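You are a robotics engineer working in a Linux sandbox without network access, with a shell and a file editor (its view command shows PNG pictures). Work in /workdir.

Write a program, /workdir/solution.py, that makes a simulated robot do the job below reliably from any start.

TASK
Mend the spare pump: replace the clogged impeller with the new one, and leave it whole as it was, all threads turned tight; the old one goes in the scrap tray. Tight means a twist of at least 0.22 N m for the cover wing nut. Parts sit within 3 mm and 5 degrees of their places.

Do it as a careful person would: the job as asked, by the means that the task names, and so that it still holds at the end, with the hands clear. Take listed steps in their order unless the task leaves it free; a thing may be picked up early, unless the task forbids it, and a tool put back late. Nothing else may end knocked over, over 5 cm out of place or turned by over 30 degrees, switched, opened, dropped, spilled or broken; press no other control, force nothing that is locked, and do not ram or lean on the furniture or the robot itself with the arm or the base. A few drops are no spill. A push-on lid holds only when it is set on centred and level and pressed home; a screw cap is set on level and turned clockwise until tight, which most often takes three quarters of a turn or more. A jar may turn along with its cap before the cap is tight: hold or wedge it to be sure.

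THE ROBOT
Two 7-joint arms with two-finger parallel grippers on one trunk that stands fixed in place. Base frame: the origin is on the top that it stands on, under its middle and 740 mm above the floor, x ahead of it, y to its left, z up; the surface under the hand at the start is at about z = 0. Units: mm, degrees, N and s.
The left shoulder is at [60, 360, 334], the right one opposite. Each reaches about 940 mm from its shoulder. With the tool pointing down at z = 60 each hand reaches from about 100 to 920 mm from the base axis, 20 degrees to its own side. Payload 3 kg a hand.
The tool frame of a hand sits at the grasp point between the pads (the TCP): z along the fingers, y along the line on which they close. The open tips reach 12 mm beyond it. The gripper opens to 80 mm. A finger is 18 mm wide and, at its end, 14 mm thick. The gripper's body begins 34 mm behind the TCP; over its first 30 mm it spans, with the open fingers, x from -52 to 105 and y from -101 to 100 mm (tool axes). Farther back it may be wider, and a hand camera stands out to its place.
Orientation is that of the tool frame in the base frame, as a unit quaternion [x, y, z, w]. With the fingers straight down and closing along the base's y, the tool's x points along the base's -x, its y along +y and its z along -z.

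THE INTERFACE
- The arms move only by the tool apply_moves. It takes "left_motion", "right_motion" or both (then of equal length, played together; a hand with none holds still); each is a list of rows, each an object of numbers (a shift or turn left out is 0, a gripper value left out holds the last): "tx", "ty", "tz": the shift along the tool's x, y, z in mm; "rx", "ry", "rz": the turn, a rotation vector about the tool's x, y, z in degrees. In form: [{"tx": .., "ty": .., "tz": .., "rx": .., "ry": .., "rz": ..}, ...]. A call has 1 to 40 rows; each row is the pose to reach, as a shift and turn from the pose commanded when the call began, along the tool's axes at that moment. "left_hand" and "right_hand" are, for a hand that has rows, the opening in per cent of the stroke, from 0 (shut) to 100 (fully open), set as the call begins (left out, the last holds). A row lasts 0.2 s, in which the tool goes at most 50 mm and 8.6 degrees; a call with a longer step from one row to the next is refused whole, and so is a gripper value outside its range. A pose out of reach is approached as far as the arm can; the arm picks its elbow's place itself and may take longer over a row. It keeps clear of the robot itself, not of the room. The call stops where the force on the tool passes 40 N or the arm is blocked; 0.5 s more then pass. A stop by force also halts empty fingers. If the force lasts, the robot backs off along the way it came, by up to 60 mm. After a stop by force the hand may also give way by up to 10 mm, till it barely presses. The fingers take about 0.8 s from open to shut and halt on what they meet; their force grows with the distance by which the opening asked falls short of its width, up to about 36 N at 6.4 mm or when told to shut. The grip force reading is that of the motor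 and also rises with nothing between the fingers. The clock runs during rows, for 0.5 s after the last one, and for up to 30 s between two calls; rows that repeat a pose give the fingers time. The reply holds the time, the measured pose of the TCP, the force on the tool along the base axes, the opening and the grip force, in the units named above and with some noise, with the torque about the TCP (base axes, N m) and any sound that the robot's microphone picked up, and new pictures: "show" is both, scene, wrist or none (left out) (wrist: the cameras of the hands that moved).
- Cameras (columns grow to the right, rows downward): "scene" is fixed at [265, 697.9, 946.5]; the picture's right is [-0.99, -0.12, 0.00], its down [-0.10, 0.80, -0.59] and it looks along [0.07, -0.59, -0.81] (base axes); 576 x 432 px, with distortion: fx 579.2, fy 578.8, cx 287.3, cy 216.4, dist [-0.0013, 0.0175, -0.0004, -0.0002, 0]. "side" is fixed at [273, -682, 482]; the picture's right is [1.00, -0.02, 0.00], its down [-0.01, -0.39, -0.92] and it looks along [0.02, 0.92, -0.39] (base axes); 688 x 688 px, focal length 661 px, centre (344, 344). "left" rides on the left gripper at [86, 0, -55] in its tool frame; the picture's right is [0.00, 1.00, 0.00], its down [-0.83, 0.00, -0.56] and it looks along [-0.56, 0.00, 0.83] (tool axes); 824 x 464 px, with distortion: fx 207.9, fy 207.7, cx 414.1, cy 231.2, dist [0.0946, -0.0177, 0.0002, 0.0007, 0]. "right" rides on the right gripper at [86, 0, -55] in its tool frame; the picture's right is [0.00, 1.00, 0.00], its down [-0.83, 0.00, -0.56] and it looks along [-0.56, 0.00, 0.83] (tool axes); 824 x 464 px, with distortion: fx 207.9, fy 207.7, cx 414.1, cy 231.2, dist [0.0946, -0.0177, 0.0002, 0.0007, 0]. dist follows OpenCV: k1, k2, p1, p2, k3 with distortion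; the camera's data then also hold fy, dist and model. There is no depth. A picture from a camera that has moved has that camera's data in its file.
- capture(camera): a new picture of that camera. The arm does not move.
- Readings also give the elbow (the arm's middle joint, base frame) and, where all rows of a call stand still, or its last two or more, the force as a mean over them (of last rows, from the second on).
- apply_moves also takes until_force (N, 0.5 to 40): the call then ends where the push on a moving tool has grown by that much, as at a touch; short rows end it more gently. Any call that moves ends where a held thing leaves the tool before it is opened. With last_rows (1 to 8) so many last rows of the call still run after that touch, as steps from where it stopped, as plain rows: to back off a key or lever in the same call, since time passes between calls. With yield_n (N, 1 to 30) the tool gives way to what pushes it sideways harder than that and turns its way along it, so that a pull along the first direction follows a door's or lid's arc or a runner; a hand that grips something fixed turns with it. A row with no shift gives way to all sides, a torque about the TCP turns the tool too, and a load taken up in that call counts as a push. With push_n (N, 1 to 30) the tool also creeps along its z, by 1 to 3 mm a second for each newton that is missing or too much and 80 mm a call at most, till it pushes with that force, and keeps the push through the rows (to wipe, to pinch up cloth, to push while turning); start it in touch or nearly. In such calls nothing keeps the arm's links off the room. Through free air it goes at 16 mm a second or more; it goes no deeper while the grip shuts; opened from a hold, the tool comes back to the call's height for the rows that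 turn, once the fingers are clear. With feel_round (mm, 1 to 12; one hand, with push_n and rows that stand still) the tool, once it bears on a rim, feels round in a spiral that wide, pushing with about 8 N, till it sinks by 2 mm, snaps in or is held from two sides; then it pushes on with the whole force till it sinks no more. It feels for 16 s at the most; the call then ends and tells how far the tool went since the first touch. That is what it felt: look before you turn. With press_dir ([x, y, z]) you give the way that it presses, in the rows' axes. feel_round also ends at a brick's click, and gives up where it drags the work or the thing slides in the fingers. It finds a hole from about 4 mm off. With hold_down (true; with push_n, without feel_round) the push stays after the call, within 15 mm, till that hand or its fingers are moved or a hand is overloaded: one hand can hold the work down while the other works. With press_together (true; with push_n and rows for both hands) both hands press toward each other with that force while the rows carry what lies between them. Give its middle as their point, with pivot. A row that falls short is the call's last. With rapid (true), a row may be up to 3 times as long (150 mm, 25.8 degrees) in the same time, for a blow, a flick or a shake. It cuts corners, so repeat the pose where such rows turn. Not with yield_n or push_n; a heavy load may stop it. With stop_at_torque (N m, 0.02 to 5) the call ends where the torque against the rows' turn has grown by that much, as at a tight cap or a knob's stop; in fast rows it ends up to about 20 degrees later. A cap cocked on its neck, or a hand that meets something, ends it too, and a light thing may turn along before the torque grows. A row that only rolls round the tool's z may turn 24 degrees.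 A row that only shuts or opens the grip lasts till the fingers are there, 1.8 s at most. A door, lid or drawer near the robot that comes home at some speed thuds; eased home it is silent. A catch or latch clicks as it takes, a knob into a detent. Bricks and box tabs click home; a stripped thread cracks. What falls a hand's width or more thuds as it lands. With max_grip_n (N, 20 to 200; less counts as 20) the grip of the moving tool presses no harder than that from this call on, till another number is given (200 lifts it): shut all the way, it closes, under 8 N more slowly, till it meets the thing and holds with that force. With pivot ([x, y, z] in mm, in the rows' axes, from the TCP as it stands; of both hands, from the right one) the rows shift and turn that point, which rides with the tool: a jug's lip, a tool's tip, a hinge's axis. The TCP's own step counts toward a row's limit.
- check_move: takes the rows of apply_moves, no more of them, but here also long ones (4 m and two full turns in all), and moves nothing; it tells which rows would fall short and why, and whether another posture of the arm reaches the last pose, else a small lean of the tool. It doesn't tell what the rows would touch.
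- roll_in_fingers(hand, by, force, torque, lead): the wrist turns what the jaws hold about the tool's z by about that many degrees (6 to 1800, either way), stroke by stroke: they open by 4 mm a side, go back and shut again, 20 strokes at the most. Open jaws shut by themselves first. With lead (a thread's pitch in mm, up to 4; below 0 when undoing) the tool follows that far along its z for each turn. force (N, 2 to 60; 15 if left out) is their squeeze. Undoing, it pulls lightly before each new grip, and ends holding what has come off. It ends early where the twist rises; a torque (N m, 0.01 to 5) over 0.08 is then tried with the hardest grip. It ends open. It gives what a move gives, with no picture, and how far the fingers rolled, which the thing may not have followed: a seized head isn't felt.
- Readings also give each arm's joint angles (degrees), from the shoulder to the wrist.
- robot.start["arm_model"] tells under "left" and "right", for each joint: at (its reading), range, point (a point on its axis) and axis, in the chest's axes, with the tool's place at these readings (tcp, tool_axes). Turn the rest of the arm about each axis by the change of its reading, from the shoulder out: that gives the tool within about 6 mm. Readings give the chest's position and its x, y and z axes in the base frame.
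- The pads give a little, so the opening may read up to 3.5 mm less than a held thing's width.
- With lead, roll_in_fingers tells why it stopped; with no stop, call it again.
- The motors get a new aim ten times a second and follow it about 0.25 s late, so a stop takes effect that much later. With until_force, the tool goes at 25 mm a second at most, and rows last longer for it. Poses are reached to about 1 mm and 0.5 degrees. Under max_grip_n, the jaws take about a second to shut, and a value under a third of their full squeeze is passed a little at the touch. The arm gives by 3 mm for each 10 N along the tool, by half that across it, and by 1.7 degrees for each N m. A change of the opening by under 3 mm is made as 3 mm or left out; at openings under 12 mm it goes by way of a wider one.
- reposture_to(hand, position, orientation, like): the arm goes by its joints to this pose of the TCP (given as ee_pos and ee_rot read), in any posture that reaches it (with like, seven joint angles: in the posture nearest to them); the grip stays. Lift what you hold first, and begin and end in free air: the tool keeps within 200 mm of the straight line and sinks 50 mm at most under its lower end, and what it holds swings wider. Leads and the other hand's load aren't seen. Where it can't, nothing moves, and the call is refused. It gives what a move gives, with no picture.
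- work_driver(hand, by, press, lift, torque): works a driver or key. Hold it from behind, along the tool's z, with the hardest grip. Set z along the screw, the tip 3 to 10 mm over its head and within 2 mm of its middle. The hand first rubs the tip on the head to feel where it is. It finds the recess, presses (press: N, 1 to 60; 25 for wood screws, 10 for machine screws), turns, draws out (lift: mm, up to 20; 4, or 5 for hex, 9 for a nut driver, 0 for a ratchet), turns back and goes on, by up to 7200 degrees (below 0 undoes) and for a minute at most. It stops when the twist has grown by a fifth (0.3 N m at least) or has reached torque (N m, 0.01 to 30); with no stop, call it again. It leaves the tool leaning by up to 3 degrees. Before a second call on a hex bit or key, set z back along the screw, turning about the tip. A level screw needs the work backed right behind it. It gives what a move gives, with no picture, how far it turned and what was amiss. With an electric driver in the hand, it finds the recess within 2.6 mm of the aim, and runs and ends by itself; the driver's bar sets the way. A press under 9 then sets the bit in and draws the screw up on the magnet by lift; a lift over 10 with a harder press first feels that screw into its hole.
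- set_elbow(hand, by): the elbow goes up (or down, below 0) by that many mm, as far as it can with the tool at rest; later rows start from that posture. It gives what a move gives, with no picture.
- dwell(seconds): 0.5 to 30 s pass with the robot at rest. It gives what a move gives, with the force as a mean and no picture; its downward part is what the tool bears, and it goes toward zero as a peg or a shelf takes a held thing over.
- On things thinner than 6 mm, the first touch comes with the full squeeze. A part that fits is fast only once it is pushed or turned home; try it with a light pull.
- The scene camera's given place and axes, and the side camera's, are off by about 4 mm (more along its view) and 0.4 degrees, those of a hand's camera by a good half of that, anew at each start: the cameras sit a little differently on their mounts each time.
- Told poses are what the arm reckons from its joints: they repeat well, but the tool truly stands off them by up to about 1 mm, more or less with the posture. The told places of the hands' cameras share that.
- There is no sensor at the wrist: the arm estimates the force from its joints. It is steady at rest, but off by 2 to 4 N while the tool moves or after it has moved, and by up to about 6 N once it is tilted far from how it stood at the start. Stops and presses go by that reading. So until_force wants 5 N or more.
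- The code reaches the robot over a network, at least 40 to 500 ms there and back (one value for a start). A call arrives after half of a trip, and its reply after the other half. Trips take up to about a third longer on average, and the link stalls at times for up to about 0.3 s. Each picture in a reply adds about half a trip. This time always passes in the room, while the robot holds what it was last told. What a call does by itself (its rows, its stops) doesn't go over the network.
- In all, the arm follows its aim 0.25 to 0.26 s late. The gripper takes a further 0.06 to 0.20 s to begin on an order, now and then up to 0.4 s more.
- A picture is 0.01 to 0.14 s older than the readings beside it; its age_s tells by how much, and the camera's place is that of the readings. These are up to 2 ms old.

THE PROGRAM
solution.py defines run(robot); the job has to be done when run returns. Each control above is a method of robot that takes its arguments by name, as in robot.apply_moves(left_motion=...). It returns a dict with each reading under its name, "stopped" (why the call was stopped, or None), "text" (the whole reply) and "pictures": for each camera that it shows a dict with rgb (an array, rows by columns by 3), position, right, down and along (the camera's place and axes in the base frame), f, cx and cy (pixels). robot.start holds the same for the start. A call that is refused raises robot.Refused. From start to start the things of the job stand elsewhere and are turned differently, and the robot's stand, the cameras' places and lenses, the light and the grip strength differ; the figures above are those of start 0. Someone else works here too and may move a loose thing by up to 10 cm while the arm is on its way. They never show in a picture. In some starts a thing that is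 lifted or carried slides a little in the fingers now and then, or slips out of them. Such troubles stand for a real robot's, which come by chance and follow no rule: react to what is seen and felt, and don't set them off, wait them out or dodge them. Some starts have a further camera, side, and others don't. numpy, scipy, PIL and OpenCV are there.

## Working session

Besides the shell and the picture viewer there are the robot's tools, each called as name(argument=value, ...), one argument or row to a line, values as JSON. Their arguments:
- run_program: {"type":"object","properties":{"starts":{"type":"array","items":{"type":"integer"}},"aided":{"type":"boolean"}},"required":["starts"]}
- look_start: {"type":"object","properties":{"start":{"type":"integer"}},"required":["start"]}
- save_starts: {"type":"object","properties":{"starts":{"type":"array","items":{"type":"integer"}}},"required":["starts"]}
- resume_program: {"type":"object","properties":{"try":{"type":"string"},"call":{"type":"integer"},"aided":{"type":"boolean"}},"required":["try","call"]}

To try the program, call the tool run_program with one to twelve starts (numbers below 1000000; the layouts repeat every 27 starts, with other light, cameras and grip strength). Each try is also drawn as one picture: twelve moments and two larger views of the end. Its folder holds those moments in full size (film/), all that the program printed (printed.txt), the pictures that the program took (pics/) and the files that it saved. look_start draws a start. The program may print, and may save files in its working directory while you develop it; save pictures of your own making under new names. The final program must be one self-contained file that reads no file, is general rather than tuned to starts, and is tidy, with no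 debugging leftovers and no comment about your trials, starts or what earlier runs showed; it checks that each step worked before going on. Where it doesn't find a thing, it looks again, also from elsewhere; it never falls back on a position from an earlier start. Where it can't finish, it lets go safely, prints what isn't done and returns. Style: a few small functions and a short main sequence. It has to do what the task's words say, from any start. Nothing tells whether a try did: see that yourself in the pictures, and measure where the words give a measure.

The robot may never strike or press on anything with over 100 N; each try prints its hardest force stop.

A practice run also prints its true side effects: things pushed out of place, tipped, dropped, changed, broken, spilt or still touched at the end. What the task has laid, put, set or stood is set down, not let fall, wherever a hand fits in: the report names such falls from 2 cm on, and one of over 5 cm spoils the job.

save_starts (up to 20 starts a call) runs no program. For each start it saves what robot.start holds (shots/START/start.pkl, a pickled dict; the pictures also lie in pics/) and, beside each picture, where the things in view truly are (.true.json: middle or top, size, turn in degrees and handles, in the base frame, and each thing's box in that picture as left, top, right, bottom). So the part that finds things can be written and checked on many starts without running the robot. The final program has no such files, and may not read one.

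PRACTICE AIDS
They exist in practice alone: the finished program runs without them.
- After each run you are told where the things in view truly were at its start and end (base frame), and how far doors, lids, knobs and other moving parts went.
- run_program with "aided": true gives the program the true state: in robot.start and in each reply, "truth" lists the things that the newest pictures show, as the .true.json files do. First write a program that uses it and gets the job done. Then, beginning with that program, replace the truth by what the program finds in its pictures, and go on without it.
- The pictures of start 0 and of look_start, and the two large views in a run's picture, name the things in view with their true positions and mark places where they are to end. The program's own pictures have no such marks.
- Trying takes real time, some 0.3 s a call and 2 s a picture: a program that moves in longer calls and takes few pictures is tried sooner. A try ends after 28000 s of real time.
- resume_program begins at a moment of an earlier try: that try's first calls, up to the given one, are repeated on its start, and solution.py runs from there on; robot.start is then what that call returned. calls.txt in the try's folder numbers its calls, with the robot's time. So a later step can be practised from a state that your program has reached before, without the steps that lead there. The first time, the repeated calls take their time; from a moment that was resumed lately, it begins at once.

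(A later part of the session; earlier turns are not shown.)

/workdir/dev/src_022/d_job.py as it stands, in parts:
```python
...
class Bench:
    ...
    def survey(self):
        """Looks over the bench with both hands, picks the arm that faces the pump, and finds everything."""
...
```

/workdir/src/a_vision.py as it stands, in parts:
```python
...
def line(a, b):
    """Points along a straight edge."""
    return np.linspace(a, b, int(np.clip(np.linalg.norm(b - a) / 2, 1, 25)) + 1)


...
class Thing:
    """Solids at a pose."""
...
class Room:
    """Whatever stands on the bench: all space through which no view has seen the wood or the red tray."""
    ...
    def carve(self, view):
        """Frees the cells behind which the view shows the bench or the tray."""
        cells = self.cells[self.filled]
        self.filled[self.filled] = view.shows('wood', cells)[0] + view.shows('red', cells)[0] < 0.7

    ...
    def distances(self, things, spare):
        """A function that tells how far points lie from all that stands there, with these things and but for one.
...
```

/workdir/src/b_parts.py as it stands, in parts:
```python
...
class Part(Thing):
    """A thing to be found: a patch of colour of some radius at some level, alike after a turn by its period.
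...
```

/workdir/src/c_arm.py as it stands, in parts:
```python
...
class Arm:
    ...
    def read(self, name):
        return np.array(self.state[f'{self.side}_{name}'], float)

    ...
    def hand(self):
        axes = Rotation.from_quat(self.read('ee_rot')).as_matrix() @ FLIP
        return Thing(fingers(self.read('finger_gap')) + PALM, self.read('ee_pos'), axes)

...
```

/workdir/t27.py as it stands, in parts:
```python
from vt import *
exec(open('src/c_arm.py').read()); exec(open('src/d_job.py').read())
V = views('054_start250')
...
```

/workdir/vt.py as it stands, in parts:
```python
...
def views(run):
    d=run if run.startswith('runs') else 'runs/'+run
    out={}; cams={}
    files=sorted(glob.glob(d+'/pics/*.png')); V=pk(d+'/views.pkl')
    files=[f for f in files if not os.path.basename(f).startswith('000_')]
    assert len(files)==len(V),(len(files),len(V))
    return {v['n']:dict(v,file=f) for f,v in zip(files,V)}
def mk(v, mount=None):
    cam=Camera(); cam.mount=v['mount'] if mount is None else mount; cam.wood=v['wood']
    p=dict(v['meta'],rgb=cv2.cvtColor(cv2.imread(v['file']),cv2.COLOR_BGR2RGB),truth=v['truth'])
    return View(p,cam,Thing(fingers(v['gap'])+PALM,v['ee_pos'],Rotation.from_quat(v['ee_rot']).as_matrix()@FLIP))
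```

```bash
cd /workdir && grep -nE "MOVED|SAY|POSE" runs/056_start272/log.txt | cut -c1-200 | tail -40; for s in 280 292 295; do echo == $s; grep -nE "FIT new|SAY|MOVED new" runs/056_start$s/log.txt | cut -c1-170 | head -14; done
```

```text
386:      POSE new impeller clear=-16 yaw=150 tilt=12 at [339.1 201.1  31.3]
393:      SAY Trouble: stopped in row 1 (right hand): the force on the tool changed by as much as was asked; the commanded pose now lies on the row's line, as far along as the tool got
397:      POSE new impeller clear=-20 yaw=90 tilt=12 at [339.7 200.6  31.5]
412:      POSE new impeller clear=5 yaw=-167 tilt=22 at [336.7 199.3  32.1]
425:      POSE new impeller clear=-18 yaw=90 tilt=22 at [339.7 201.8  32.2]
441:      POSE new impeller clear=5 yaw=-14 tilt=12 at [340.5 201.7  31. ]
454:      POSE new impeller clear=-20 yaw=90 tilt=12 at [340.4 201.9  31.3]
466:      SAY Trouble: the new impeller can't be taken straight
471:      POSE new impeller clear=3 yaw=-151 tilt=12 at [339.  202.2  31. ]
485:      POSE new impeller clear=-19 yaw=30 tilt=12 at [340.8 201.   31.3]
488:      MOVED new impeller [340. 203. 313.] y-158 t1 -> [340. 201. 313.] y47 t5 z[294.0, 332.0] | hand [  1.8  -0.1 -15.9] y-7 -> [  1.7   0.1 -16.5] y-7
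490:      MOVED new impeller [340. 201. 313.] y47 t5 -> [339. 200. 313.] y24 t0 z[298.0, 329.0] | hand [  1.7   0.1 -16.5] y-7 -> [  1.9  -0.2 -16.9] y-6
504:      POSE new impeller clear=7 yaw=-165 tilt=22 at [337.5 200.2  32.1]
515:      POSE new impeller clear=-19 yaw=120 tilt=22 at [358.8 182.2  32.4]
522:      SAY Trouble: stopped in row 1 (right hand): the force on the tool changed by as much as was asked; the commanded pose now lies on the row's line, as far along as the tool got
526:      POSE new impeller clear=-19 yaw=90 tilt=22 at [339.9 202.2  32.5]
542:      POSE new impeller clear=5 yaw=-14 tilt=12 at [340.3 200.2  31. ]
555:      POSE new impeller clear=-20 yaw=30 tilt=12 at [340.9 200.5  30.8]
571:      POSE new impeller clear=8 yaw=-165 tilt=22 at [338.1 200.8  32.1]
582:      POSE new impeller clear=-19 yaw=90 tilt=22 at [340.  201.7  32.2]
594:      SAY Trouble: the new impeller can't be taken straight
600:      POSE new impeller clear=5 yaw=-14 tilt=12 at [340.9 201.9  31. ]
612:      POSE new impeller clear=-20 yaw=30 tilt=12 at [341.5 200.7  30.8]
628:      POSE new impeller clear=7 yaw=-166 tilt=22 at [338.8 200.2  32.1]
642:      POSE new impeller clear=-19 yaw=120 tilt=22 at [359.1 182.5  31.9]
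649:      SAY Trouble: stopped in row 1 (right hand): the force on the tool changed by as much as was asked; the commanded pose now lies on the row's line, as far along as the tool got
653:      POSE new impeller clear=-19 yaw=90 tilt=22 at [339.8 202.1  32.2]
669:      POSE new impeller clear=3 yaw=-15 tilt=12 at [340.4 200.8  31. ]
680:      POSE new impeller clear=-19 yaw=30 tilt=12 at [340.9 201.3  31. ]
684:      MOVED new impeller [341. 201. 314.] y-157 t0 -> [340. 202.  60.] y-160 t0 z[45.0, 75.0] | hand [  2.8  -0.  -15.9] y173 -> [  2.1   0.4 -15.7] y170
698:      POSE new impeller clear=4 yaw=-5 tilt=12 at [340.8 201.   31. ]
709:      POSE new impeller clear=-20 yaw=30 tilt=12 at [341.3 200.7  31.1]
721:      SAY Trouble: the new impeller can't be taken straight
724:      SAY Not done: mount new impeller
725:      SAY Not done: press on shaft cap
726:      SAY Not done: mount cover
727:      SAY Not done: screw on wing nut
728:      SAY Not done: screw on wing nut
729:      SAY Not done: tighten wing nut
730:      SAY Not done: tighten wing nut
== 280
27:      FIT new impeller q=0.92 n=14 at [149.9 -61.2   0. ] yaw=14.5 tilt=0.0 err=[ 0.9 -0.2  0. ] eyaw=-0 tilt=0
256:      FIT new impeller q=0.90 n=0 at [149.7 -61.1   0. ] yaw=14.5 tilt=0.0 err=[ 0.7 -0.1  0. ] eyaw=-0 tilt=0
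260:      MOVED new impeller [149. -61.  15.] y-67 t0 -> [ 198. -139.   15.] y-70 t0 z[0.0, 30.0] | hand [   1.3    0.7 -165.1] y129 -> [-67.6  62.3 -42.5] y125
262:      FIT new impeller q=0.13 POOR n=0 at [149.7 -61.1   0. ] yaw=14.5 tilt=0.0 err=[-48.3  77.9   0. ] eyaw=3 tilt=0 !!
263:      SAY Trouble: the new impeller is not where it was
267:      FIT new impeller q=0.95 n=14 at [ 198.9 -139.2    0. ] yaw=11.7 tilt=0.0 err=[ 0.9 -0.2  0. ] eyaw=-0 tilt=0
275:      FIT new impeller q=0.91 n=0 at [ 199.4 -140.     0. ] yaw=11.5 tilt=0.0 err=[ 1.4 -1.   0. ] eyaw=-0 tilt=0
279:      FIT new impeller q=0.92 n=0 at [ 199.3 -140.4    0. ] yaw=11.5 tilt=0.0 err=[ 1.3 -1.4  0. ] eyaw=-0 tilt=0
283:      FIT new impeller q=0.91 n=0 at [ 199.5 -140.3    0. ] yaw=11.5 tilt=0.0 err=[ 1.5 -1.3  0. ] eyaw=-0 tilt=0
297:      FIT new impeller q=0.94 n=0 at [246.4 149.4 131.6] yaw=-7.7 tilt=0.4 err=[ 0.4 -0.6  0.6] eyaw=0 tilt=0
305:      FIT new impeller q=0.88 n=14 at [245.9 150.1  66. ] yaw=-8.2 tilt=0.0 err=[0.9 0.1 0. ] eyaw=-0 tilt=0
== 292
27:      FIT new impeller q=0.81 n=7 at [118.6 -11.7   0. ] yaw=29.0 tilt=0.0 err=[-0.4  0.3  0. ] eyaw=0 tilt=0
251:      FIT new impeller q=0.82 n=0 at [118.7 -11.7   0. ] yaw=29.2 tilt=0.0 err=[-0.3  0.3  0. ] eyaw=0 tilt=0
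255:      MOVED new impeller [119. -12.  15.] y7 t0 -> [86. 58. 15.] y7 t0 z[0.0, 30.0] | hand [ -59.7    0.5 -153.7] y172 -> [ -1.1 -76.5 -47.7] y173
257:      FIT new impeller q=0.15 POOR n=0 at [118.7 -11.7   0. ] yaw=29.2 tilt=0.0 err=[ 32.7 -69.7   0. ] eyaw=0 tilt=0 !!
258:      SAY Trouble: the new impeller is not where it was
262:      FIT new impeller q=0.80 n=7 at [86.6 58.1  0. ] yaw=29.3 tilt=0.0 err=[0.6 0.1 0. ] eyaw=0 tilt=0
270:      FIT new impeller q=0.86 n=0 at [86.2 58.4  0. ] yaw=29.1 tilt=0.0 err=[0.2 0.4 0. ] eyaw=0 tilt=0
275:      FIT new impeller q=0.88 n=0 at [85.2 58.1  0. ] yaw=28.5 tilt=0.0 err=[-0.8  0.1  0. ] eyaw=-0 tilt=0
279:      FIT new impeller q=0.89 n=0 at [85.2 58.1  0. ] yaw=28.6 tilt=0.0 err=[-0.8  0.1  0. ] eyaw=-0 tilt=0
287:      FIT new impeller q=0.89 n=0 at [ 579.4 -199.7   45.1] yaw=104.3 tilt=0.5 err=[0.4 0.3 0.1] eyaw=-1 tilt=0
293:      FIT new impeller q=0.84 n=0 at [ 580.1 -198.8    0. ] yaw=104.8 tilt=0.0 err=[-0.9  0.2  0. ] eyaw=0 tilt=0
297:      FIT new impeller q=0.80 n=0 at [ 579.9 -198.5    0. ] yaw=104.3 tilt=0.0 err=[-1.1  0.5  0. ] eyaw=-0 tilt=0
301:      FIT new impeller q=0.82 n=0 at [ 580.2 -198.     0. ] yaw=104.5 tilt=0.0 err=[-0.8  1.   0. ] eyaw=-0 tilt=0
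306:      FIT new impeller q=0.86 n=0 at [ 580.2 -198.1    0. ] yaw=104.7 tilt=0.0 err=[-0.8  0.9  0. ] eyaw=-0 tilt=0
== 295
28:      FIT new impeller q=0.87 n=7 at [237.9 -27.5   0. ] yaw=21.0 tilt=0.0 err=[-1.1  0.5  0. ] eyaw=0 tilt=0
212:      SAY Trouble: a part slipped out of the fingers
331:      FIT new impeller q=0.89 n=0 at [238.  -27.2   0. ] yaw=21.1 tilt=0.0 err=[-1.   0.8  0. ] eyaw=0 tilt=0
335:      MOVED new impeller [239. -28.  15.] y-1 t0 -> [184. -12.  15.] y-6 t0 z[0.0, 30.0] | hand [   0.9    1.  -164.8] y68 -> [-33.2 -45.2 -42. ] y63
337:      FIT new impeller q=0.12 POOR n=0 at [238.  -27.2   0. ] yaw=21.1 tilt=0.0 err=[ 54.  -15.2   0. ] eyaw=5 tilt=0 !!
338:      SAY Trouble: the new impeller is not where it was
342:      FIT new impeller q=0.90 n=7 at [183.2 -11.1   0. ] yaw=15.8 tilt=0.0 err=[-0.8  0.9  0. ] eyaw=-0 tilt=0
345:      FIT new impeller q=0.88 n=0 at [182.7 -11.6   0. ] yaw=15.9 tilt=0.0 err=[-1.3  0.4  0. ] eyaw=0 tilt=0
350:      FIT new impeller q=0.93 n=0 at [182.7 -11.3   0. ] yaw=15.9 tilt=0.0 err=[-1.3  0.7  0. ] eyaw=0 tilt=0
354:      FIT new impeller q=0.93 n=0 at [182.6 -11.5   0. ] yaw=15.8 tilt=0.0 err=[-1.4  0.5  0. ] eyaw=0 tilt=0
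363:      FIT new impeller q=0.93 n=0 at [ 292.3 -197.6  131.6] yaw=51.5 tilt=0.1 err=[-0.7  0.4 -0.4] eyaw=-0 tilt=0
371:      FIT new impeller q=0.89 n=14 at [ 293.9 -198.4   66.1] yaw=51.8 tilt=0.0 err=[-1.1 -0.4  0.1] eyaw=-0 tilt=0
```

```bash
cd /workdir && grep -nE "MOVED|SAY|POSE" runs/056_start272/log.txt | cut -c1-200 | head -22; sed -n 335,412p runs/056_start272/log.txt | sed -E "s/ t=0\.[0-9]//; s/\(right hand\)|\(left hand\)//; s/, /,/g; s/ +/ /g" | cut -c1-190
```

```text
44:      MOVED cover wing nut [195. 218. 105.] y-90 t0 -> [195. 218. 105.] y-38 t0 z[94.0, 116.0] | hand [-0.6 -0.  -2.5] y-179 -> [-0.5  0.1 -2.7] y157
78:      POSE wing nut clear=19 yaw=90 tilt=0 at [320.  280.1  14. ]
112:      MOVED cover wing nut [195.  82. 105.] y-90 t0 -> [195.  82. 105.] y-38 t0 z[94.0, 116.0] | hand [ 0.   0.  -2.6] y180 -> [ 0.2  0.1 -2.7] y157
184:      POSE wing nut clear=16 yaw=120 tilt=0 at [280.   19.6  13.7]
215:      MOVED pump cover [194. 150. 106.] y-90 t0 -> [195. 149. 122.] y-90 t0 z[96.0, 147.0] | hand [ -0.3   0.4 -17. ] y-180 -> [ -1.    0.  -28.2] y-180
216:      POSE cover clear=26 yaw=90 tilt=0 at [ 439.6 -260.    42.7]
218:      MOVED pump cover [195. 149. 122.] y-90 t0 -> [194. 149. 311.] y-90 t0 z[286.0, 337.0] | hand [ -1.    0.  -28.2] y-180 -> [ -1.3  -0.4 -31.6] y-180
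247:      POSE shaft cap clear=14 yaw=150 tilt=0 at [ 540.4 -279.9   13.3]
250:      MOVED shaft cap [195. 151. 309.] y-90 t0 -> [ 541. -280.  304.] y-14 t1 z[296.0, 312.0] | hand [ 0.5  0.4 -5.1] y-180 -> [-0.4  0.2 -5.8] y-164
280:      POSE clogged impeller clear=17 yaw=60 tilt=0 at [ 259.8 -102.4   33.4]
301:      POSE new impeller clear=11 yaw=118 tilt=22 at [137.4 -80.7  32.1]
312:      POSE new impeller clear=-19 yaw=90 tilt=22 at [340.  202.3  31.7]
314:      SAY Trouble: a part slipped out of the fingers
326:      POSE new impeller clear=4 yaw=178 tilt=12 at [137.2 -82.   31. ]
339:      POSE new impeller clear=-16 yaw=150 tilt=12 at [338.4 200.9  31.2]
346:      MOVED new impeller [340. 200.  60.] y158 t0 -> [339. 200.  35.] y158 t1 z[19.0, 51.0] | hand [  1.5  -0.1 -16.5] y8 -> [  2.5   1.7 -17.5] y8
347:      SAY Trouble: stopped in row 1 (right hand): the force on the tool changed by as much as was asked; the commanded pose now lies on the row's line, as far along as the tool got
353:      MOVED new impeller [340. 198. 384.] y158 t1 -> [439.  92. 383.] y99 t12 z[360.0, 406.0] | hand [  1.1   0.3 -16. ] y8 -> [  1.6   0.6 -16.3] y9
355:      POSE new impeller clear=-20 yaw=90 tilt=12 at [339.9 201.1  31.3]
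357:      MOVED new impeller [440.   1. 384.] y99 t12 -> [340. 199. 313.] y98 t0 z[297.0, 328.0] | hand [  1.1  -0.  -16.1] y9 -> [  1.1   0.1 -15.9] y8
359:      MOVED new impeller [340. 199. 313.] y98 t0 -> [340. 199.  60.] y104 t0 z[45.0, 75.0] | hand [  1.1   0.1 -15.9] y8 -> [  0.9  -0.3 -16.5] y14
372:      POSE new impeller clear=7 yaw=-7 tilt=12 at [341.2 200.6  31. ]
#299 514.0 pick_up>close_on>go p=[137.8,-83.0,31.4] y=177.6 t=12.0 F=[-1.4,-1.5,1.9] Mz=0.05 gap=47.6 q3=147 
#300 515.0 pick_up>close_on>go p=[137.8,-83.0,31.4] y=177.7 t=12.0 F=[-1.4,-1.5,2.0] Mz=0.05 gap=47.6 q3=147 
#301 516.0 pick_up>close_on>go p=[137.0,-82.4,31.2] y=177.6 t=12.2 F=[-0.6,-1.5,1.2] Mz=0.04 gap=47.6 q3=147 
#302 517.7 pick_up>close_on>grip p=[136.9,-82.5,31.1] y=177.6 t=12.2 F=[-1.3,-1.3,1.9] Mz=0.11 gap=21.5 q3=147 
 POSE new impeller clear=-16 yaw=150 tilt=12 at [338.4 200.9 31.2]
#304 521.0 set_down>travel>go p=[137.7,-83.1,329.1] y=177.8 t=11.8 F=[-1.2,-0.8,-1.9] Mz=-0.01 gap=21.5 q3=42 
#305 523.4 set_down>travel>go p=[338.3,201.7,328.9] y=150.2 t=12.4 F=[-1.8,-1.7,-1.5] Mz=0.08 gap=21.5 q3=106 
#306 534.1 set_down>travel>go p=[338.5,200.8,76.3] y=150.1 t=11.9 F=[-1.9,-1.8,0.9] Mz=0.22 gap=21.5 q3=129 
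#307 534.9 set_down>look>look p=[338.3,200.9,76.5] y=150.1 t=11.9 F=[-1.8,-1.8,0.9] Mz=0.21 gap=21.5 q3=129 
 FIT new impeller q=0.90 n=0 at [339.2 200.4 45.2] yaw=-0.0 tilt=0.4 err=[-0.8 0.4 0.2] eyaw=0 tilt=0
#308 537.1 lay_aside>set_down>go p=[338.9,202.3,52.6] y=149.9 t=12.2 F=[-2.5,-1.7,-0.1] Mz=0.0 gap=21.5 q3=133 ['stopped in row 1 : TOUCH']
 MOVED new impeller [340. 200. 60.] y158 t0 -> [339. 200. 35.] y158 t1 z[19.0,51.0] | hand [ 1.5 -0.1 -16.5] y8 -> [ 2.5 1.7 -17.5] y8
 SAY Trouble: stopped in row 1 : the force on the tool changed by as much as was asked; the commanded pose now lies on the row's line,as far along as the tool got
#309 538.0 regroup>grip p=[338.4,201.4,51.5] y=149.8 t=12.1 F=[-2.9,-0.4,1.2] Mz=-0.04 gap=21.5 q3=133 
#310 540.3 regroup>push p=[337.6,200.8,76.0] y=149.8 t=12.1 F=[-2.2,-2.1,-4.0] Mz=0.05 gap=21.5 q3=131 
#311 541.5 regroup>go p=[336.9,200.5,180.0] y=149.9 t=12.5 F=[0.1,-0.2,-1.2] Mz=-0.02 gap=21.5 q3=122 
#312 543.3 regroup>unwind>go p=[338.3,199.7,399.9] y=150.1 t=12.2 F=[-2.3,-1.5,-4.0] Mz=0.01 gap=21.5 q3=109 
#314 545.6 regroup>unwind>go p=[439.7,90.4,399.3] y=90.2 F=[-2.2,-0.3,-1.9] Mz=-0.01 gap=21.5 q3=93 
 MOVED new impeller [340. 198. 384.] y158 t1 -> [439. 92. 383.] y99 t12 z[360.0,406.0] | hand [ 1.1 0.3 -16. ] y8 -> [ 1.6 0.6 -16.3] y9
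#315 549.3 regroup>unwind>reposture p=[440.0,-0.1,400.1] y=90.1 F=[1.0,-1.1,-0.4] Mz=-0.05 gap=21.5 q3=-1 
 POSE new impeller clear=-20 yaw=90 tilt=12 at [339.9 201.1 31.3]
#317 551.6 set_down>travel>go p=[340.1,201.4,328.8] y=89.8 t=12.4 F=[-0.7,-2.6,-0.8] Mz=0.07 gap=21.5 q3=10 
 MOVED new impeller [440. 1. 384.] y99 t12 -> [340. 199. 313.] y98 t0 z[297.0,328.0] | hand [ 1.1 -0. -16.1] y9 -> [ 1.1 0.1 -15.9] y8
#318 562.3 set_down>travel>go p=[339.7,201.6,76.3] y=89.8 t=12.3 F=[-0.7,-1.7,0.8] Mz=0.13 gap=21.1 q3=7 
 MOVED new impeller [340. 199. 313.] y98 t0 -> [340. 199. 60.] y104 t0 z[45.0,75.0] | hand [ 1.1 0.1 -15.9] y8 -> [ 0.9 -0.3 -16.5] y14
#319 563.1 set_down>look>look p=[339.7,201.4,76.5] y=89.8 t=12.3 F=[-0.9,-1.8,0.7] Mz=0.12 gap=21.1 q3=7 
 FIT new impeller q=0.80 n=0 at [339.3 199.6 45.4] yaw=-54.9 tilt=1.2 err=[-0.7 0.6 0.4] eyaw=-1 tilt=0
 FIT new impeller q=0.85 POOR n=126 at [339.3 199.6 45.4] yaw=-54.9 tilt=1.2 err=[-0.7 0.6 0.4] eyaw=-1 tilt=0
#320 571.8 lay_aside>set_down>go p=[339.9,201.2,39.8] y=90.2 t=11.9 F=[-0.6,0.3,0.7] Mz=0.02 gap=21.1 q3=7 
#321 574.0 lay_aside>set_down>push p=[340.2,202.2,31.5] y=90.2 t=11.9 F=[-0.4,0.7,1.7] Mz=0.1 gap=21.0 q3=7 ['stopped in row 8 : TOUCH']
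#322 575.0 set_down>let_go>grip p=[340.2,202.2,31.5] y=90.2 t=11.9 F=[-0.5,0.4,2.7] Mz=0.1 gap=48.0 q3=7 
#323 575.8 set_down>let_go>go p=[339.7,201.2,66.6] y=90.3 t=12.1 F=[-0.3,0.9,1.6] Mz=-0.06 gap=48.0 q3=8 
#324 576.5 set_down>look>look p=[339.7,201.5,66.6] y=90.3 t=12.1 F=[-0.3,0.8,1.9] Mz=-0.01 gap=48.0 q3=8 
 FIT new impeller q=0.90 n=0 at [340. 200.2 0. ] yaw=-53.5 tilt=0.0 err=[0. 0.2 0. ] eyaw=-0 tilt=0
#326 578.5 look_from>travel>go p=[340.5,200.5,300.3] y=90.0 F=[0.7,0.5,0.1] Mz=-0.15 gap=48.0 q3=13 
#327 579.3 look_from>look>look p=[340.7,200.7,299.8] y=90.0 F=[0.4,0.1,0.4] Mz=-0.11 gap=48.0 q3=13 
 FIT new impeller q=0.84 n=0 at [339.9 200.8 0. ] yaw=-52.7 tilt=0.0 err=[-0.1 0.8 0. ] eyaw=0 tilt=0
 POSE new impeller clear=7 yaw=-7 tilt=12 at [341.2 200.6 31. ]
#329 583.4 close_on>travel>go p=[341.8,200.5,300.0] y=-7.9 t=12.0 F=[-0.3,0.1,0.3] Mz=-0.08 gap=48.0 q3=6 
#330 593.6 close_on>travel>go p=[340.8,200.8,59.0] y=-7.6 t=11.9 F=[-1.4,-1.4,-0.4] Mz=-0.01 gap=48.0 q3=5 
#331 594.4 close_on>look>look p=[340.8,200.7,59.1] y=-7.6 t=11.7 F=[-1.4,-1.4,-0.4] Mz=-0.01 gap=48.0 q3=5 
 FIT new impeller q=0.85 n=0 at [339.3 200.6 0. ] yaw=-53.4 tilt=0.0 err=[-0.7 0.6 0. ] eyaw=-0 tilt=0
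#332 595.6 pick_up>close_on>go p=[339.4,200.3,56.2] y=-7.6 t=12.3 F=[-1.1,-1.9,0.2] Mz=-0.12 gap=48.0 q3=5 
#333 596.5 pick_up>close_on>go p=[340.8,200.5,56.1] y=-7.0 t=12.3 F=[-2.2,-2.1,0.2] Mz=0.07 gap=48.0 q3=5 
#334 598.4 pick_up>close_on>push p=[340.8,200.3,30.6] y=-7.0 t=12.3 F=[-0.9,-2.2,2.0] Mz=-0.15 gap=48.0 q3=5 
#335 599.2 close_on>look>look p=[340.8,200.2,30.5] y=-7.0 t=12.3 F=[-0.9,-2.2,2.1] Mz=-0.15 gap=48.0 q3=5 
 FIT new impeller q=0.88 n=0 at [339.8 200.5 0. ] yaw=-53.3 tilt=0.0 err=[-0.2 0.5 0. ] eyaw=-0 tilt=0
#336 600.3 pick_up>close_on>go p=[340.8,200.2,30.5] y=-7.6 t=11.7 F=[-0.5,-2.7,1.4] Mz=0.06 gap=48.0 q3=5 
#337 601.3 pick_up>close_on>go p=[340.7,200.3,31.7] y=-7.6 t=11.7 F=[-0.7,-2.7,0.5] Mz=-0.1 gap=48.0 q3=5 
#338 602.2 pick_up>close_on>go p=[341.1,200.0,31.2] y=-7.2 t=12.3 F=[-0.5,-2.6,0.3] Mz=-0.16 gap=48.0 q3=5 
#339 603.4 pick_up>close_on>grip p=[341.1,199.9,31.2] y=-7.2 t=12.3 F=[-0.6,-2.3,0.4] Mz=-0.13 gap=20.2 q3=5 
 POSE new impeller clear=-16 yaw=150 tilt=12 at [339.1 201.1 31.3]
#341 606.2 set_down>travel>go p=[341.4,199.6,329.5] y=-7.8 t=12.1 F=[-0.8,-0.1,-1.6] Mz=-0.07 gap=20.2 q3=6 
#342 610.8 set_down>travel>go p=[339.0,201.1,329.2] y=150.1 t=12.2 F=[1.0,-1.6,-0.1] Mz=0.0 gap=20.2 q3=18 
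#343 621.5 set_down>travel>go p=[339.5,201.5,76.2] y=150.0 t=12.4 F=[0.5,0.0,0.6] Mz=0.01 gap=20.2 q3=11 
#344 622.3 set_down>look>look p=[339.5,201.6,76.5] y=149.9 t=12.3 F=[0.6,-0.1,0.6] Mz=0.02 gap=20.2 q3=11 
 FIT new impeller q=0.85 n=0 at [340.1 201.6 45.1] yaw=103.8 tilt=0.2 err=[0.1 0.6 0.1] eyaw=-0 tilt=0
#345 624.4 lay_aside>set_down>go p=[338.8,201.9,52.3] y=149.9 t=12.3 F=[-0.7,-1.2,-0.8] Mz=0.13 gap=20.2 q3=11 ['stopped in row 1 : TOUCH']
 SAY Trouble: stopped in row 1 : the force on the tool changed by as much as was asked; the commanded pose now lies on the row's line,as far along as the tool got
#346 625.2 regroup>grip p=[339.3,201.7,52.6] y=149.8 t=12.3 F=[-1.8,-1.1,0.7] Mz=-0.06 gap=20.2 q3=10 
#347 627.6 regroup>push p=[339.5,202.1,76.7] y=149.9 t=12.4 F=[-0.7,-0.5,-2.6] Mz=-0.1 gap=20.2 q3=12 
#348 628.8 regroup>go p=[338.9,201.0,179.6] y=150.2 t=12.2 F=[-0.2,-1.9,-1.3] Mz=0.03 gap=20.2 q3=16 
 POSE new impeller clear=-20 yaw=90 tilt=12 at [339.7 200.6 31.5]
#351 630.6 set_down>travel>go p=[339.1,202.1,329.9] y=150.2 t=12.2 F=[-1.4,-1.4,-3.0] Mz=0.12 gap=20.2 q3=19 
#352 633.0 set_down>travel>go p=[339.3,200.5,329.3] y=89.8 t=12.3 F=[0.4,-2.3,-0.8] Mz=-0.17 gap=20.2 q3=14 
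#353 643.7 set_down>travel>go p=[340.2,200.8,76.4] y=89.8 t=12.3 F=[-0.9,-1.0,-1.3] Mz=0.09 gap=20.2 q3=10 
#354 644.5 set_down>look>look p=[340.2,200.7,76.7] y=89.8 t=12.3 F=[-0.9,-1.0,-1.4] Mz=0.08 gap=20.2 q3=10 
 FIT new impeller q=0.84 n=0 at [340.1 200.6 45.2] yaw=43.7 tilt=0.0 err=[ 0.1 0.6 -0.8] eyaw=-0 tilt=0
#355 646.7 lay_aside>set_down>go p=[339.3,200.1,39.4] y=89.8 t=12.3 F=[-0.5,-0.5,0.0] Mz=0.05 gap=20.2 q3=9 
#356 648.8 lay_aside>set_down>push p=[339.7,200.7,31.4] y=89.8 t=12.3 F=[-0.4,-1.1,0.7] Mz=0.13 gap=20.2 q3=9 ['stopped in row 8 : TOUCH']
#357 650.0 set_down>let_go>grip p=[339.4,200.3,31.3] y=89.9 t=12.3 F=[-0.3,-1.9,1.2] Mz=0.05 gap=48.2 q3=9 
#358 650.8 set_down>let_go>go p=[339.8,200.1,66.2] y=90.1 t=12.3 F=[-0.5,0.1,0.5] Mz=0.04 gap=48.2 q3=10 
#359 651.6 set_down>look>look p=[339.4,200.3,66.2] y=90.1 t=12.3 F=[-0.6,0.2,0.6] Mz=-0.08 gap=48.2 q3=10 
 FIT new impeller q=0.87 n=0 at [338.8 199.6 0. ] yaw=43.7 tilt=0.0 err=[-0.2 0.6 0. ] eyaw=-0 tilt=0
#361 653.6 look_from>travel>go p=[338.3,198.8,300.3] y=90.1 F=[-1.4,0.3,-1.0] Mz=-0.04 gap=48.2 q3=16 
#362 654.4 look_from>look>look p=[338.8,198.8,300.1] y=90.1 F=[-1.8,0.2,-0.4] Mz=-0.07 gap=48.2 q3=16 
 FIT new impeller q=0.86 n=0 at [338.9 199.9 0. ] yaw=42.9 tilt=0.0 err=[-0.1 0.9 0. ] eyaw=-1 tilt=0
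 POSE new impeller clear=5 yaw=-167 tilt=22 at [336.7 199.3 32.1]
```

View /workdir/runs/056_start272/film.png

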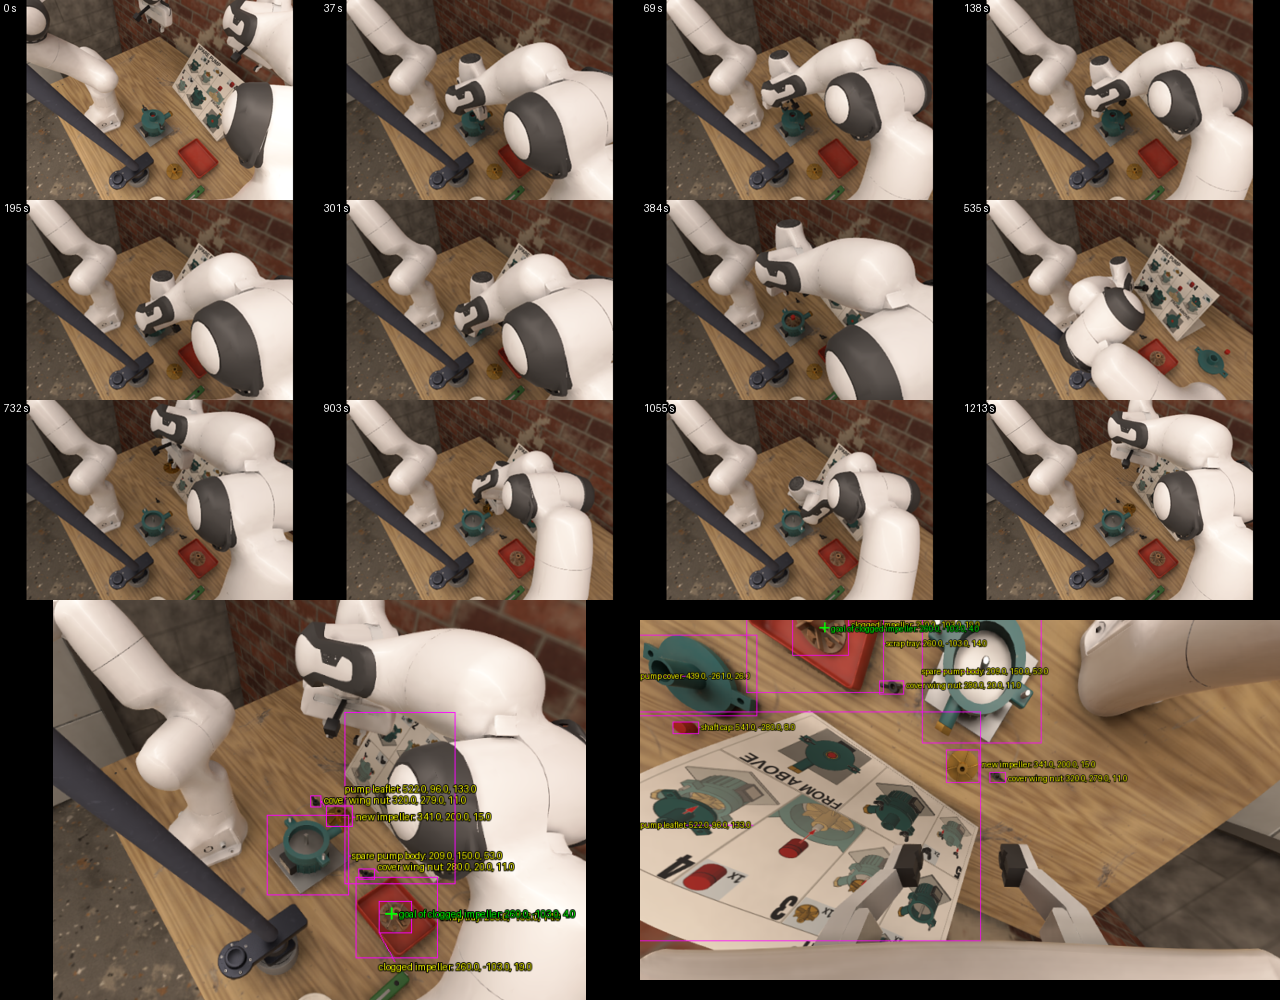

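```bash
cd /workdir && cat roommap.py vt.py; sed -n 296,334p runs/056_start272/log.txt | sed -E "s/ t=0\.[0-9]//; s/\(right hand\)|\(left hand\)//; s/, /,/g; s/ +/ /g" | cut -c1-150; for r in runs/056_start2*; do echo $r $(grep -h POSE $r/log.txt | sed -E 's/.*POSE (.).*clear=(-?[0-9]+).*tilt=([0-9]+).*/\1\2\/\3/' | tr '\n' ' ' | cut -c1-150); done
```

```text
from vt import *
import sys
def roomof(run, upto=9999):
    V=views(run); R=Room(); cams={}
    for n,v in V.items():
        if n>upto: break
        if v['wood'] is None or (n<=7): v['wood']=None; v['mount']=np.zeros(6)
        w=mk(v)
        if w.hand.pos[2]>170 and v['gap']>26 and 'set_down' not in v['who']: R.carve(w)
    T=truth(int(run.split('start')[1])); R.pump=Thing([],[t for t in T if t['name']=='pump cover'][0]['centre']); R.leaf=[t for t in T if 'leaflet' in t['name']][0]
    return R,V
def draw(R,k=3):
    f=R.solids(R.pump)[0]
    h=(f*np.arange(1,25)).max(2)
    im=cv2.applyColorMap((h*10).astype(np.uint8),cv2.COLORMAP_JET); im[h==0]=255
    im=cv2.resize(im[::-1,::-1],None,fx=k,fy=k,interpolation=cv2.INTER_NEAREST)
    for x in range(0,701,100):
        r=int((134-(x+60)/6)*k); cv2.line(im,(0,r),(im.shape[1],r),(128,128,128)); cv2.putText(im,str(x),(0,r),0,.4,(0,0,0))
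    for y in range(-600,601,100):
        c=int((220-(y+660)/6)*k); cv2.line(im,(c,0),(c,im.shape[0]),(128,128,128)); cv2.putText(im,str(y),(c,12),0,.4,(0,0,0))
    L=R.leaf; c=Thing([],L['centre'],turn(L['yaw'])).world(np.array([[1,1,0],[1,-1,0],[-1,-1,0],[-1,1,0]])*np.array(L['size'])/2)
    cv2.polylines(im,[np.c_[(220-(c[:,1]+660)/6)*k,(134-(c[:,0]+60)/6)*k].astype(np.int32)],True,(0,255,0),1)
    return im
if __name__=='__main__':
    sheet([draw(roomof(r.split(':')[0],int((r+':9999').split(':')[1]))[0],2) for r in sys.argv[1:]],4,'v/a.png')
from tools import *
import time
exec(open('/workdir/src/a_vision.py').read()); exec(open('/workdir/src/b_parts.py').read())
np.set_printoptions(suppress=True, precision=2, linewidth=200)
FLIP = np.diag([-1., 1, -1])
def view(f, cam, gap=80):
    p = pk(f); return View(p, cam, Thing(fingers(p.get('gap', gap)) + PALM, p['ee_pos'], Rotation.from_quat(p['ee_rot']).as_matrix() @ FLIP))
def tr(v, name): return [t for t in v.picture['truth'] if t['name'] == name]
def overlay(v, things, k=4, box=None, pad=15, gain=1.4, size=None):
    pts = []
    for t in things:
        p, w = t.edges(v, [o for o in things if o is not t]); pts.append(v.project(t.world(p)))
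    pts = np.vstack(pts)
    if box is None: box = np.r_[np.maximum(pts.min(0) - pad, 0), np.minimum(pts.max(0) + pad, [824, 464])].astype(int)
    if size: k = size / max(box[2] - box[0], box[3] - box[1])
    im = crop(v.picture, tuple(box), k, False, gain)
    for u in (pts - box[:2] + 0.5) * k - 0.5: cv2.circle(im, tuple(np.round(u * 16).astype(int)), 20, (255, 0, 255), -1, cv2.LINE_AA, 4)
    return im[::-1, ::-1].copy()
def views(run):
    d=run if run.startswith('runs') else 'runs/'+run
    out={}; cams={}
    files=sorted(glob.glob(d+'/pics/*.png')); V=pk(d+'/views.pkl')
    files=[f for f in files if not os.path.basename(f).startswith('000_')]
    assert len(files)==len(V),(len(files),len(V))
    return {v['n']:dict(v,file=f) for f,v in zip(files,V)}
def mk(v, mount=None):
    cam=Camera(); cam.mount=v['mount'] if mount is None else mount; cam.wood=v['wood']
    p=dict(v['meta'],rgb=cv2.cvtColor(cv2.imread(v['file']),cv2.COLOR_BGR2RGB),truth=v['truth'])
    return View(p,cam,Thing(fingers(v['gap'])+PALM,v['ee_pos'],Rotation.from_quat(v['ee_rot']).as_matrix()@FLIP))
#265 473.7 look_from>look>look p=[199.9,-83.3,186.3] y=90.2 F=[1.0,-1.5,-0.1] Mz=0.02 gap=47.8 q3=15 
 FIT new impeller q=0.91 n=0 at [138.5 -82.7 0. ] yaw=27.4 tilt=0.0 err=[-0.5 1.3 0. ] eyaw=-0 tilt=0
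 check 3: the arm would meet the robot's body; short by 19.0 mm and 0.0 degr
 check 2: the arm would meet the robot's body; short by 9.0 mm and 0.0 degre
 check 5: the arm would meet the robot's body; short by 12.0 mm and 0.0 degr
 POSE new impeller clear=11 yaw=118 tilt=22 at [137.4 -80.7 32.1]
#270 476.4 close_on>travel>go p=[137.1,-80.2,179.3] y=117.9 t=22.4 F=[0.7,-1.0,1.0] Mz=0.02 gap=47.8 q3=29 
#271 481.7 close_on>travel>go p=[137.3,-80.3,60.2] y=117.3 t=21.8 F=[0.0,-0.6,2.7] Mz=0.06 gap=47.8 q3=30 
#272 482.5 close_on>look>look p=[137.3,-80.4,60.3] y=117.3 t=21.8 F=[0.1,-0.6,2.7] Mz=0.05 gap=47.8 q3=30 
 FIT new impeller q=0.94 n=0 at [138.5 -83.7 0. ] yaw=27.7 tilt=0.0 err=[-0.5 0.3 0. ] eyaw=-0 tilt=0
#273 483.6 pick_up>close_on>go p=[137.4,-81.6,57.2] y=117.9 t=21.7 F=[0.0,-0.2,2.9] Mz=0.12 gap=47.8 q3=30 
#274 485.4 pick_up>close_on>push p=[137.5,-81.6,31.7] y=117.9 t=21.7 F=[0.9,-1.7,2.8] Mz=0.07 gap=47.8 q3=26 
#275 486.3 close_on>look>look p=[137.5,-81.6,31.8] y=117.9 t=21.7 F=[0.9,-1.6,2.7] Mz=0.06 gap=47.8 q3=26 
 FIT new impeller q=0.92 n=0 at [138.5 -83.6 0. ] yaw=27.5 tilt=0.0 err=[-0.5 0.4 0. ] eyaw=-0 tilt=0
#276 487.4 pick_up>close_on>go p=[137.5,-81.6,31.8] y=117.9 t=21.7 F=[1.0,-1.6,2.8] Mz=0.07 gap=47.8 q3=26 
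#277 488.6 pick_up>close_on>grip p=[137.4,-81.6,31.7] y=117.7 t=22.2 F=[-0.2,-2.3,3.5] Mz=0.11 gap=20.2 q3=26 
 POSE new impeller clear=-19 yaw=90 tilt=22 at [340. 202.3 31.7]
#279 490.2 set_down>travel>go p=[137.8,-82.4,129.5] y=117.7 t=22.1 F=[-1.8,-2.4,1.7] Mz=0.16 gap=0.0 q3=34 ['stopped in row 3 : the held thing left th
 SAY Trouble: a part slipped out of the fingers
#280 491.0 regroup>grip p=[137.7,-82.4,129.5] y=117.8 t=22.2 F=[-1.8,-1.9,1.8] Mz=0.2 gap=0.0 q3=34 
#281 492.0 regroup>go p=[137.7,-82.9,180.4] y=117.6 t=21.9 F=[0.1,-1.1,1.0] Mz=-0.03 gap=0.0 q3=31 
#284 493.7 look_from>travel>go p=[200.6,-82.8,186.0] y=89.9 F=[-0.8,-1.4,0.3] Mz=-0.01 gap=0.0 q3=17 
#285 494.5 look_from>look>look p=[200.3,-82.8,185.7] y=90.0 F=[-0.6,-1.4,0.5] Mz=0.02 gap=0.0 q3=17 
 FIT new impeller q=0.92 n=21 at [138.5 -82.2 0. ] yaw=27.4 tilt=0.0 err=[-0.5 0.8 0. ] eyaw=-0 tilt=0
#287 497.1 look_from>travel>go p=[200.2,-81.3,186.2] y=90.0 F=[-0.2,-2.4,0.9] Mz=-0.09 gap=0.0 q3=17 
#288 497.9 look_from>look>look p=[200.3,-81.4,186.2] y=90.0 F=[-0.2,-2.5,0.9] Mz=-0.08 gap=0.0 q3=17 
 FIT new impeller q=0.91 n=0 at [138.5 -82. 0. ] yaw=27.5 tilt=0.0 err=[-0.5 1. 0. ] eyaw=-0 tilt=0
 check 3: the arm would meet the robot's body; short by 9.0 mm and 0.0 degre
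 check 2: the arm would meet the robot's body; short by 19.0 mm and 0.0 degr
 check 5: the arm would meet the robot's body; short by 22.0 mm and 0.0 degr
 POSE new impeller clear=4 yaw=178 tilt=12 at [137.2 -82. 31. ]
#293 502.1 close_on>travel>go p=[137.0,-82.2,179.9] y=177.9 t=12.3 F=[0.6,-1.3,-0.8] Mz=0.05 gap=47.6 q3=61 
#294 507.5 close_on>travel>go p=[136.8,-81.6,59.1] y=177.7 t=11.9 F=[-0.8,-2.2,3.6] Mz=0.17 gap=47.6 q3=121 
#295 508.3 close_on>look>look p=[136.6,-81.8,59.1] y=177.6 t=11.8 F=[-1.0,-2.1,3.5] Mz=0.17 gap=47.6 q3=121 
 FIT new impeller q=0.90 n=0 at [138.7 -82.5 0. ] yaw=27.3 tilt=0.0 err=[-0.3 0.5 0. ] eyaw=-0 tilt=0
#296 509.4 pick_up>close_on>go p=[137.4,-82.7,56.2] y=177.7 t=11.8 F=[-1.3,-1.2,2.0] Mz=-0.01 gap=47.6 q3=124 
#297 512.1 pick_up>close_on>push p=[137.1,-82.3,30.4] y=177.7 t=12.0 F=[-0.9,-2.2,2.9] Mz=0.11 gap=47.6 q3=147 
#298 512.9 close_on>look>look p=[137.1,-82.4,30.6] y=177.7 t=12.0 F=[-0.9,-2.2,2.8] Mz=0.11 gap=47.6 q3=147 
 FIT new impeller q=0.90 n=0 at [138.8 -82.4 0. ] yaw=27.5 tilt=0.0 err=[-0.2 0.6 0. ] eyaw=-0 tilt=0
runs/056_start250 w25/0 w25/0 c37/0 s22/0 c16/0 n-2/22 n21/22 n46/0 s21/0 c47/0 w24/0 w39/0 w24/8 w18/0
runs/056_start257 w23/0 w24/0 c12/0 s17/0 c15/0 n7/0 s17/0 c23/0 w24/0 w48/0
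runs/056_start271 w23/0 w20/0 w13/0 w42/0 c28/0 s19/0 c17/0 n7/22 n24/22 n5/22 n23/22 n38/0 s24/0 c34/0 c30/0 w23/0 w43/0
runs/056_start272 w19/0 w16/0 c26/0 s14/0 c17/0 n11/22 n-19/22 n4/12 n-16/12 n-20/12 n7/12 n-16/12 n-20/12 n5/22 n-18/22 n5/12 n-20/12 n3/12 n-19/12 n7/22 n-19/22 n-19/
runs/056_start274 w34/0 w24/0 c24/0 s27/0 c18/0 n16/0 s22/0 c41/0 w23/0 w48/0
runs/056_start277 w24/0 w26/0 c37/0 s23/0 c17/0 n-2/22 n23/22 n46/0 s15/0 c47/0 w24/0 w39/0
runs/056_start280 w22/0 w24/0 c31/0 s18/0 c16/0 n22/0 n26/0 s17/0 c47/0 w22/0 w26/0
runs/056_start283 w27/0 w26/0 c28/0 s14/0 c16/0 n7/22 n15/22 n30/0 s13/0 c48/0 w26/0 w48/0
runs/056_start286 w26/0 w34/0 c37/0 s22/0 c16/0 n-14/22 n21/22 n26/0 s23/0 c37/0 w27/0 w34/0
runs/056_start289 w24/0 w31/0 c40/0 s28/0 c16/0 n30/0 s18/0 c57/0 w24/0 w48/0
runs/056_start292 w22/0 w23/0 c26/0 s23/0 c16/0 n-1/22 n5/32 n22/32 n32/0 s23/0 c26/0 w23/0 w48/0
runs/056_start295 w27/0 w26/0 c27/0 c54/0 c58/0 s21/0 c8/12 n40/0 n33/0 s24/0 c76/0 w28/0 w48/0
```

```bash
cd /workdir && cat > t28.py <<'E'
# offline: rebuild the room at the time of the new impeller's set-down and draw the spots
from vt import *
import sys
exec(open('src/c_arm.py').read()); exec(open('src/d_job.py').read())
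def build(run, upto):
    V=views(run); R=Room(); pump=None
    for n,v in V.items():
        if n>upto: break
        if v['wood'] is None or n<=7: v['wood']=None; v['mount']=np.zeros(6)
        w=mk(v)
        if w.hand.pos[2]>170 and 'set_down' not in v['who'] and not (5<v['gap']<39 and 'watch' in v['who']): R.carve(w)
        if pump is None and n>20:
            t=[t for t in v['truth'] if t['name']=='pump cover'][0]; pump=Thing([],t['centre']); R.survey(pump)
    return R,V
if __name__=='__main__':
  ims=[]
  for a in sys.argv[1:]:
    run,upto=a.split(':'); R,V=build(run,int(upto))
    spare=Part('x',[],'',0,0,0)
    d=R.distances([],spare); k=3
    P=R.cells[:,:,0].copy(); P[...,2]=0
    D=d(P); im=cv2.applyColorMap(np.clip(D*2,0,255).astype(np.uint8),cv2.COLORMAP_JET); im[D<0]=0; im[(D>61)]=im[(D>61)]//2+127
    im=cv2.resize(im[::-1,::-1],None,fx=k,fy=k,interpolation=cv2.INTER_NEAREST)
    for x in range(0,701,100):
        r=int((134-(x+60)/6)*k); cv2.line(im,(0,r),(im.shape[1],r),(128,128,128)); cv2.putText(im,str(x),(0,r),0,.4,(255,255,255))
    for y in range(-600,601,100):
        c=int((220-(y+660)/6)*k); cv2.line(im,(c,0),(c,im.shape[0]),(128,128,128)); cv2.putText(im,str(y),(c,12),0,.4,(255,255,255))
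    s=-360 if V[max(V)]['cam']=='right' else 360
    for r in (340,720): cv2.circle(im,(int((220-(s+660)/6)*k),int((134-20)*k)),int(r/6*k),(255,0,255))
    ims.append(im)
  cv2.imwrite('v/a.png',np.vstack([np.hstack(ims[i:i+2]) for i in range(0,len(ims),2)]))
E
python3 t28.py 056_start272:266 056_start277:266 056_start292:266 056_start295:266
```

```text
(no output)
```

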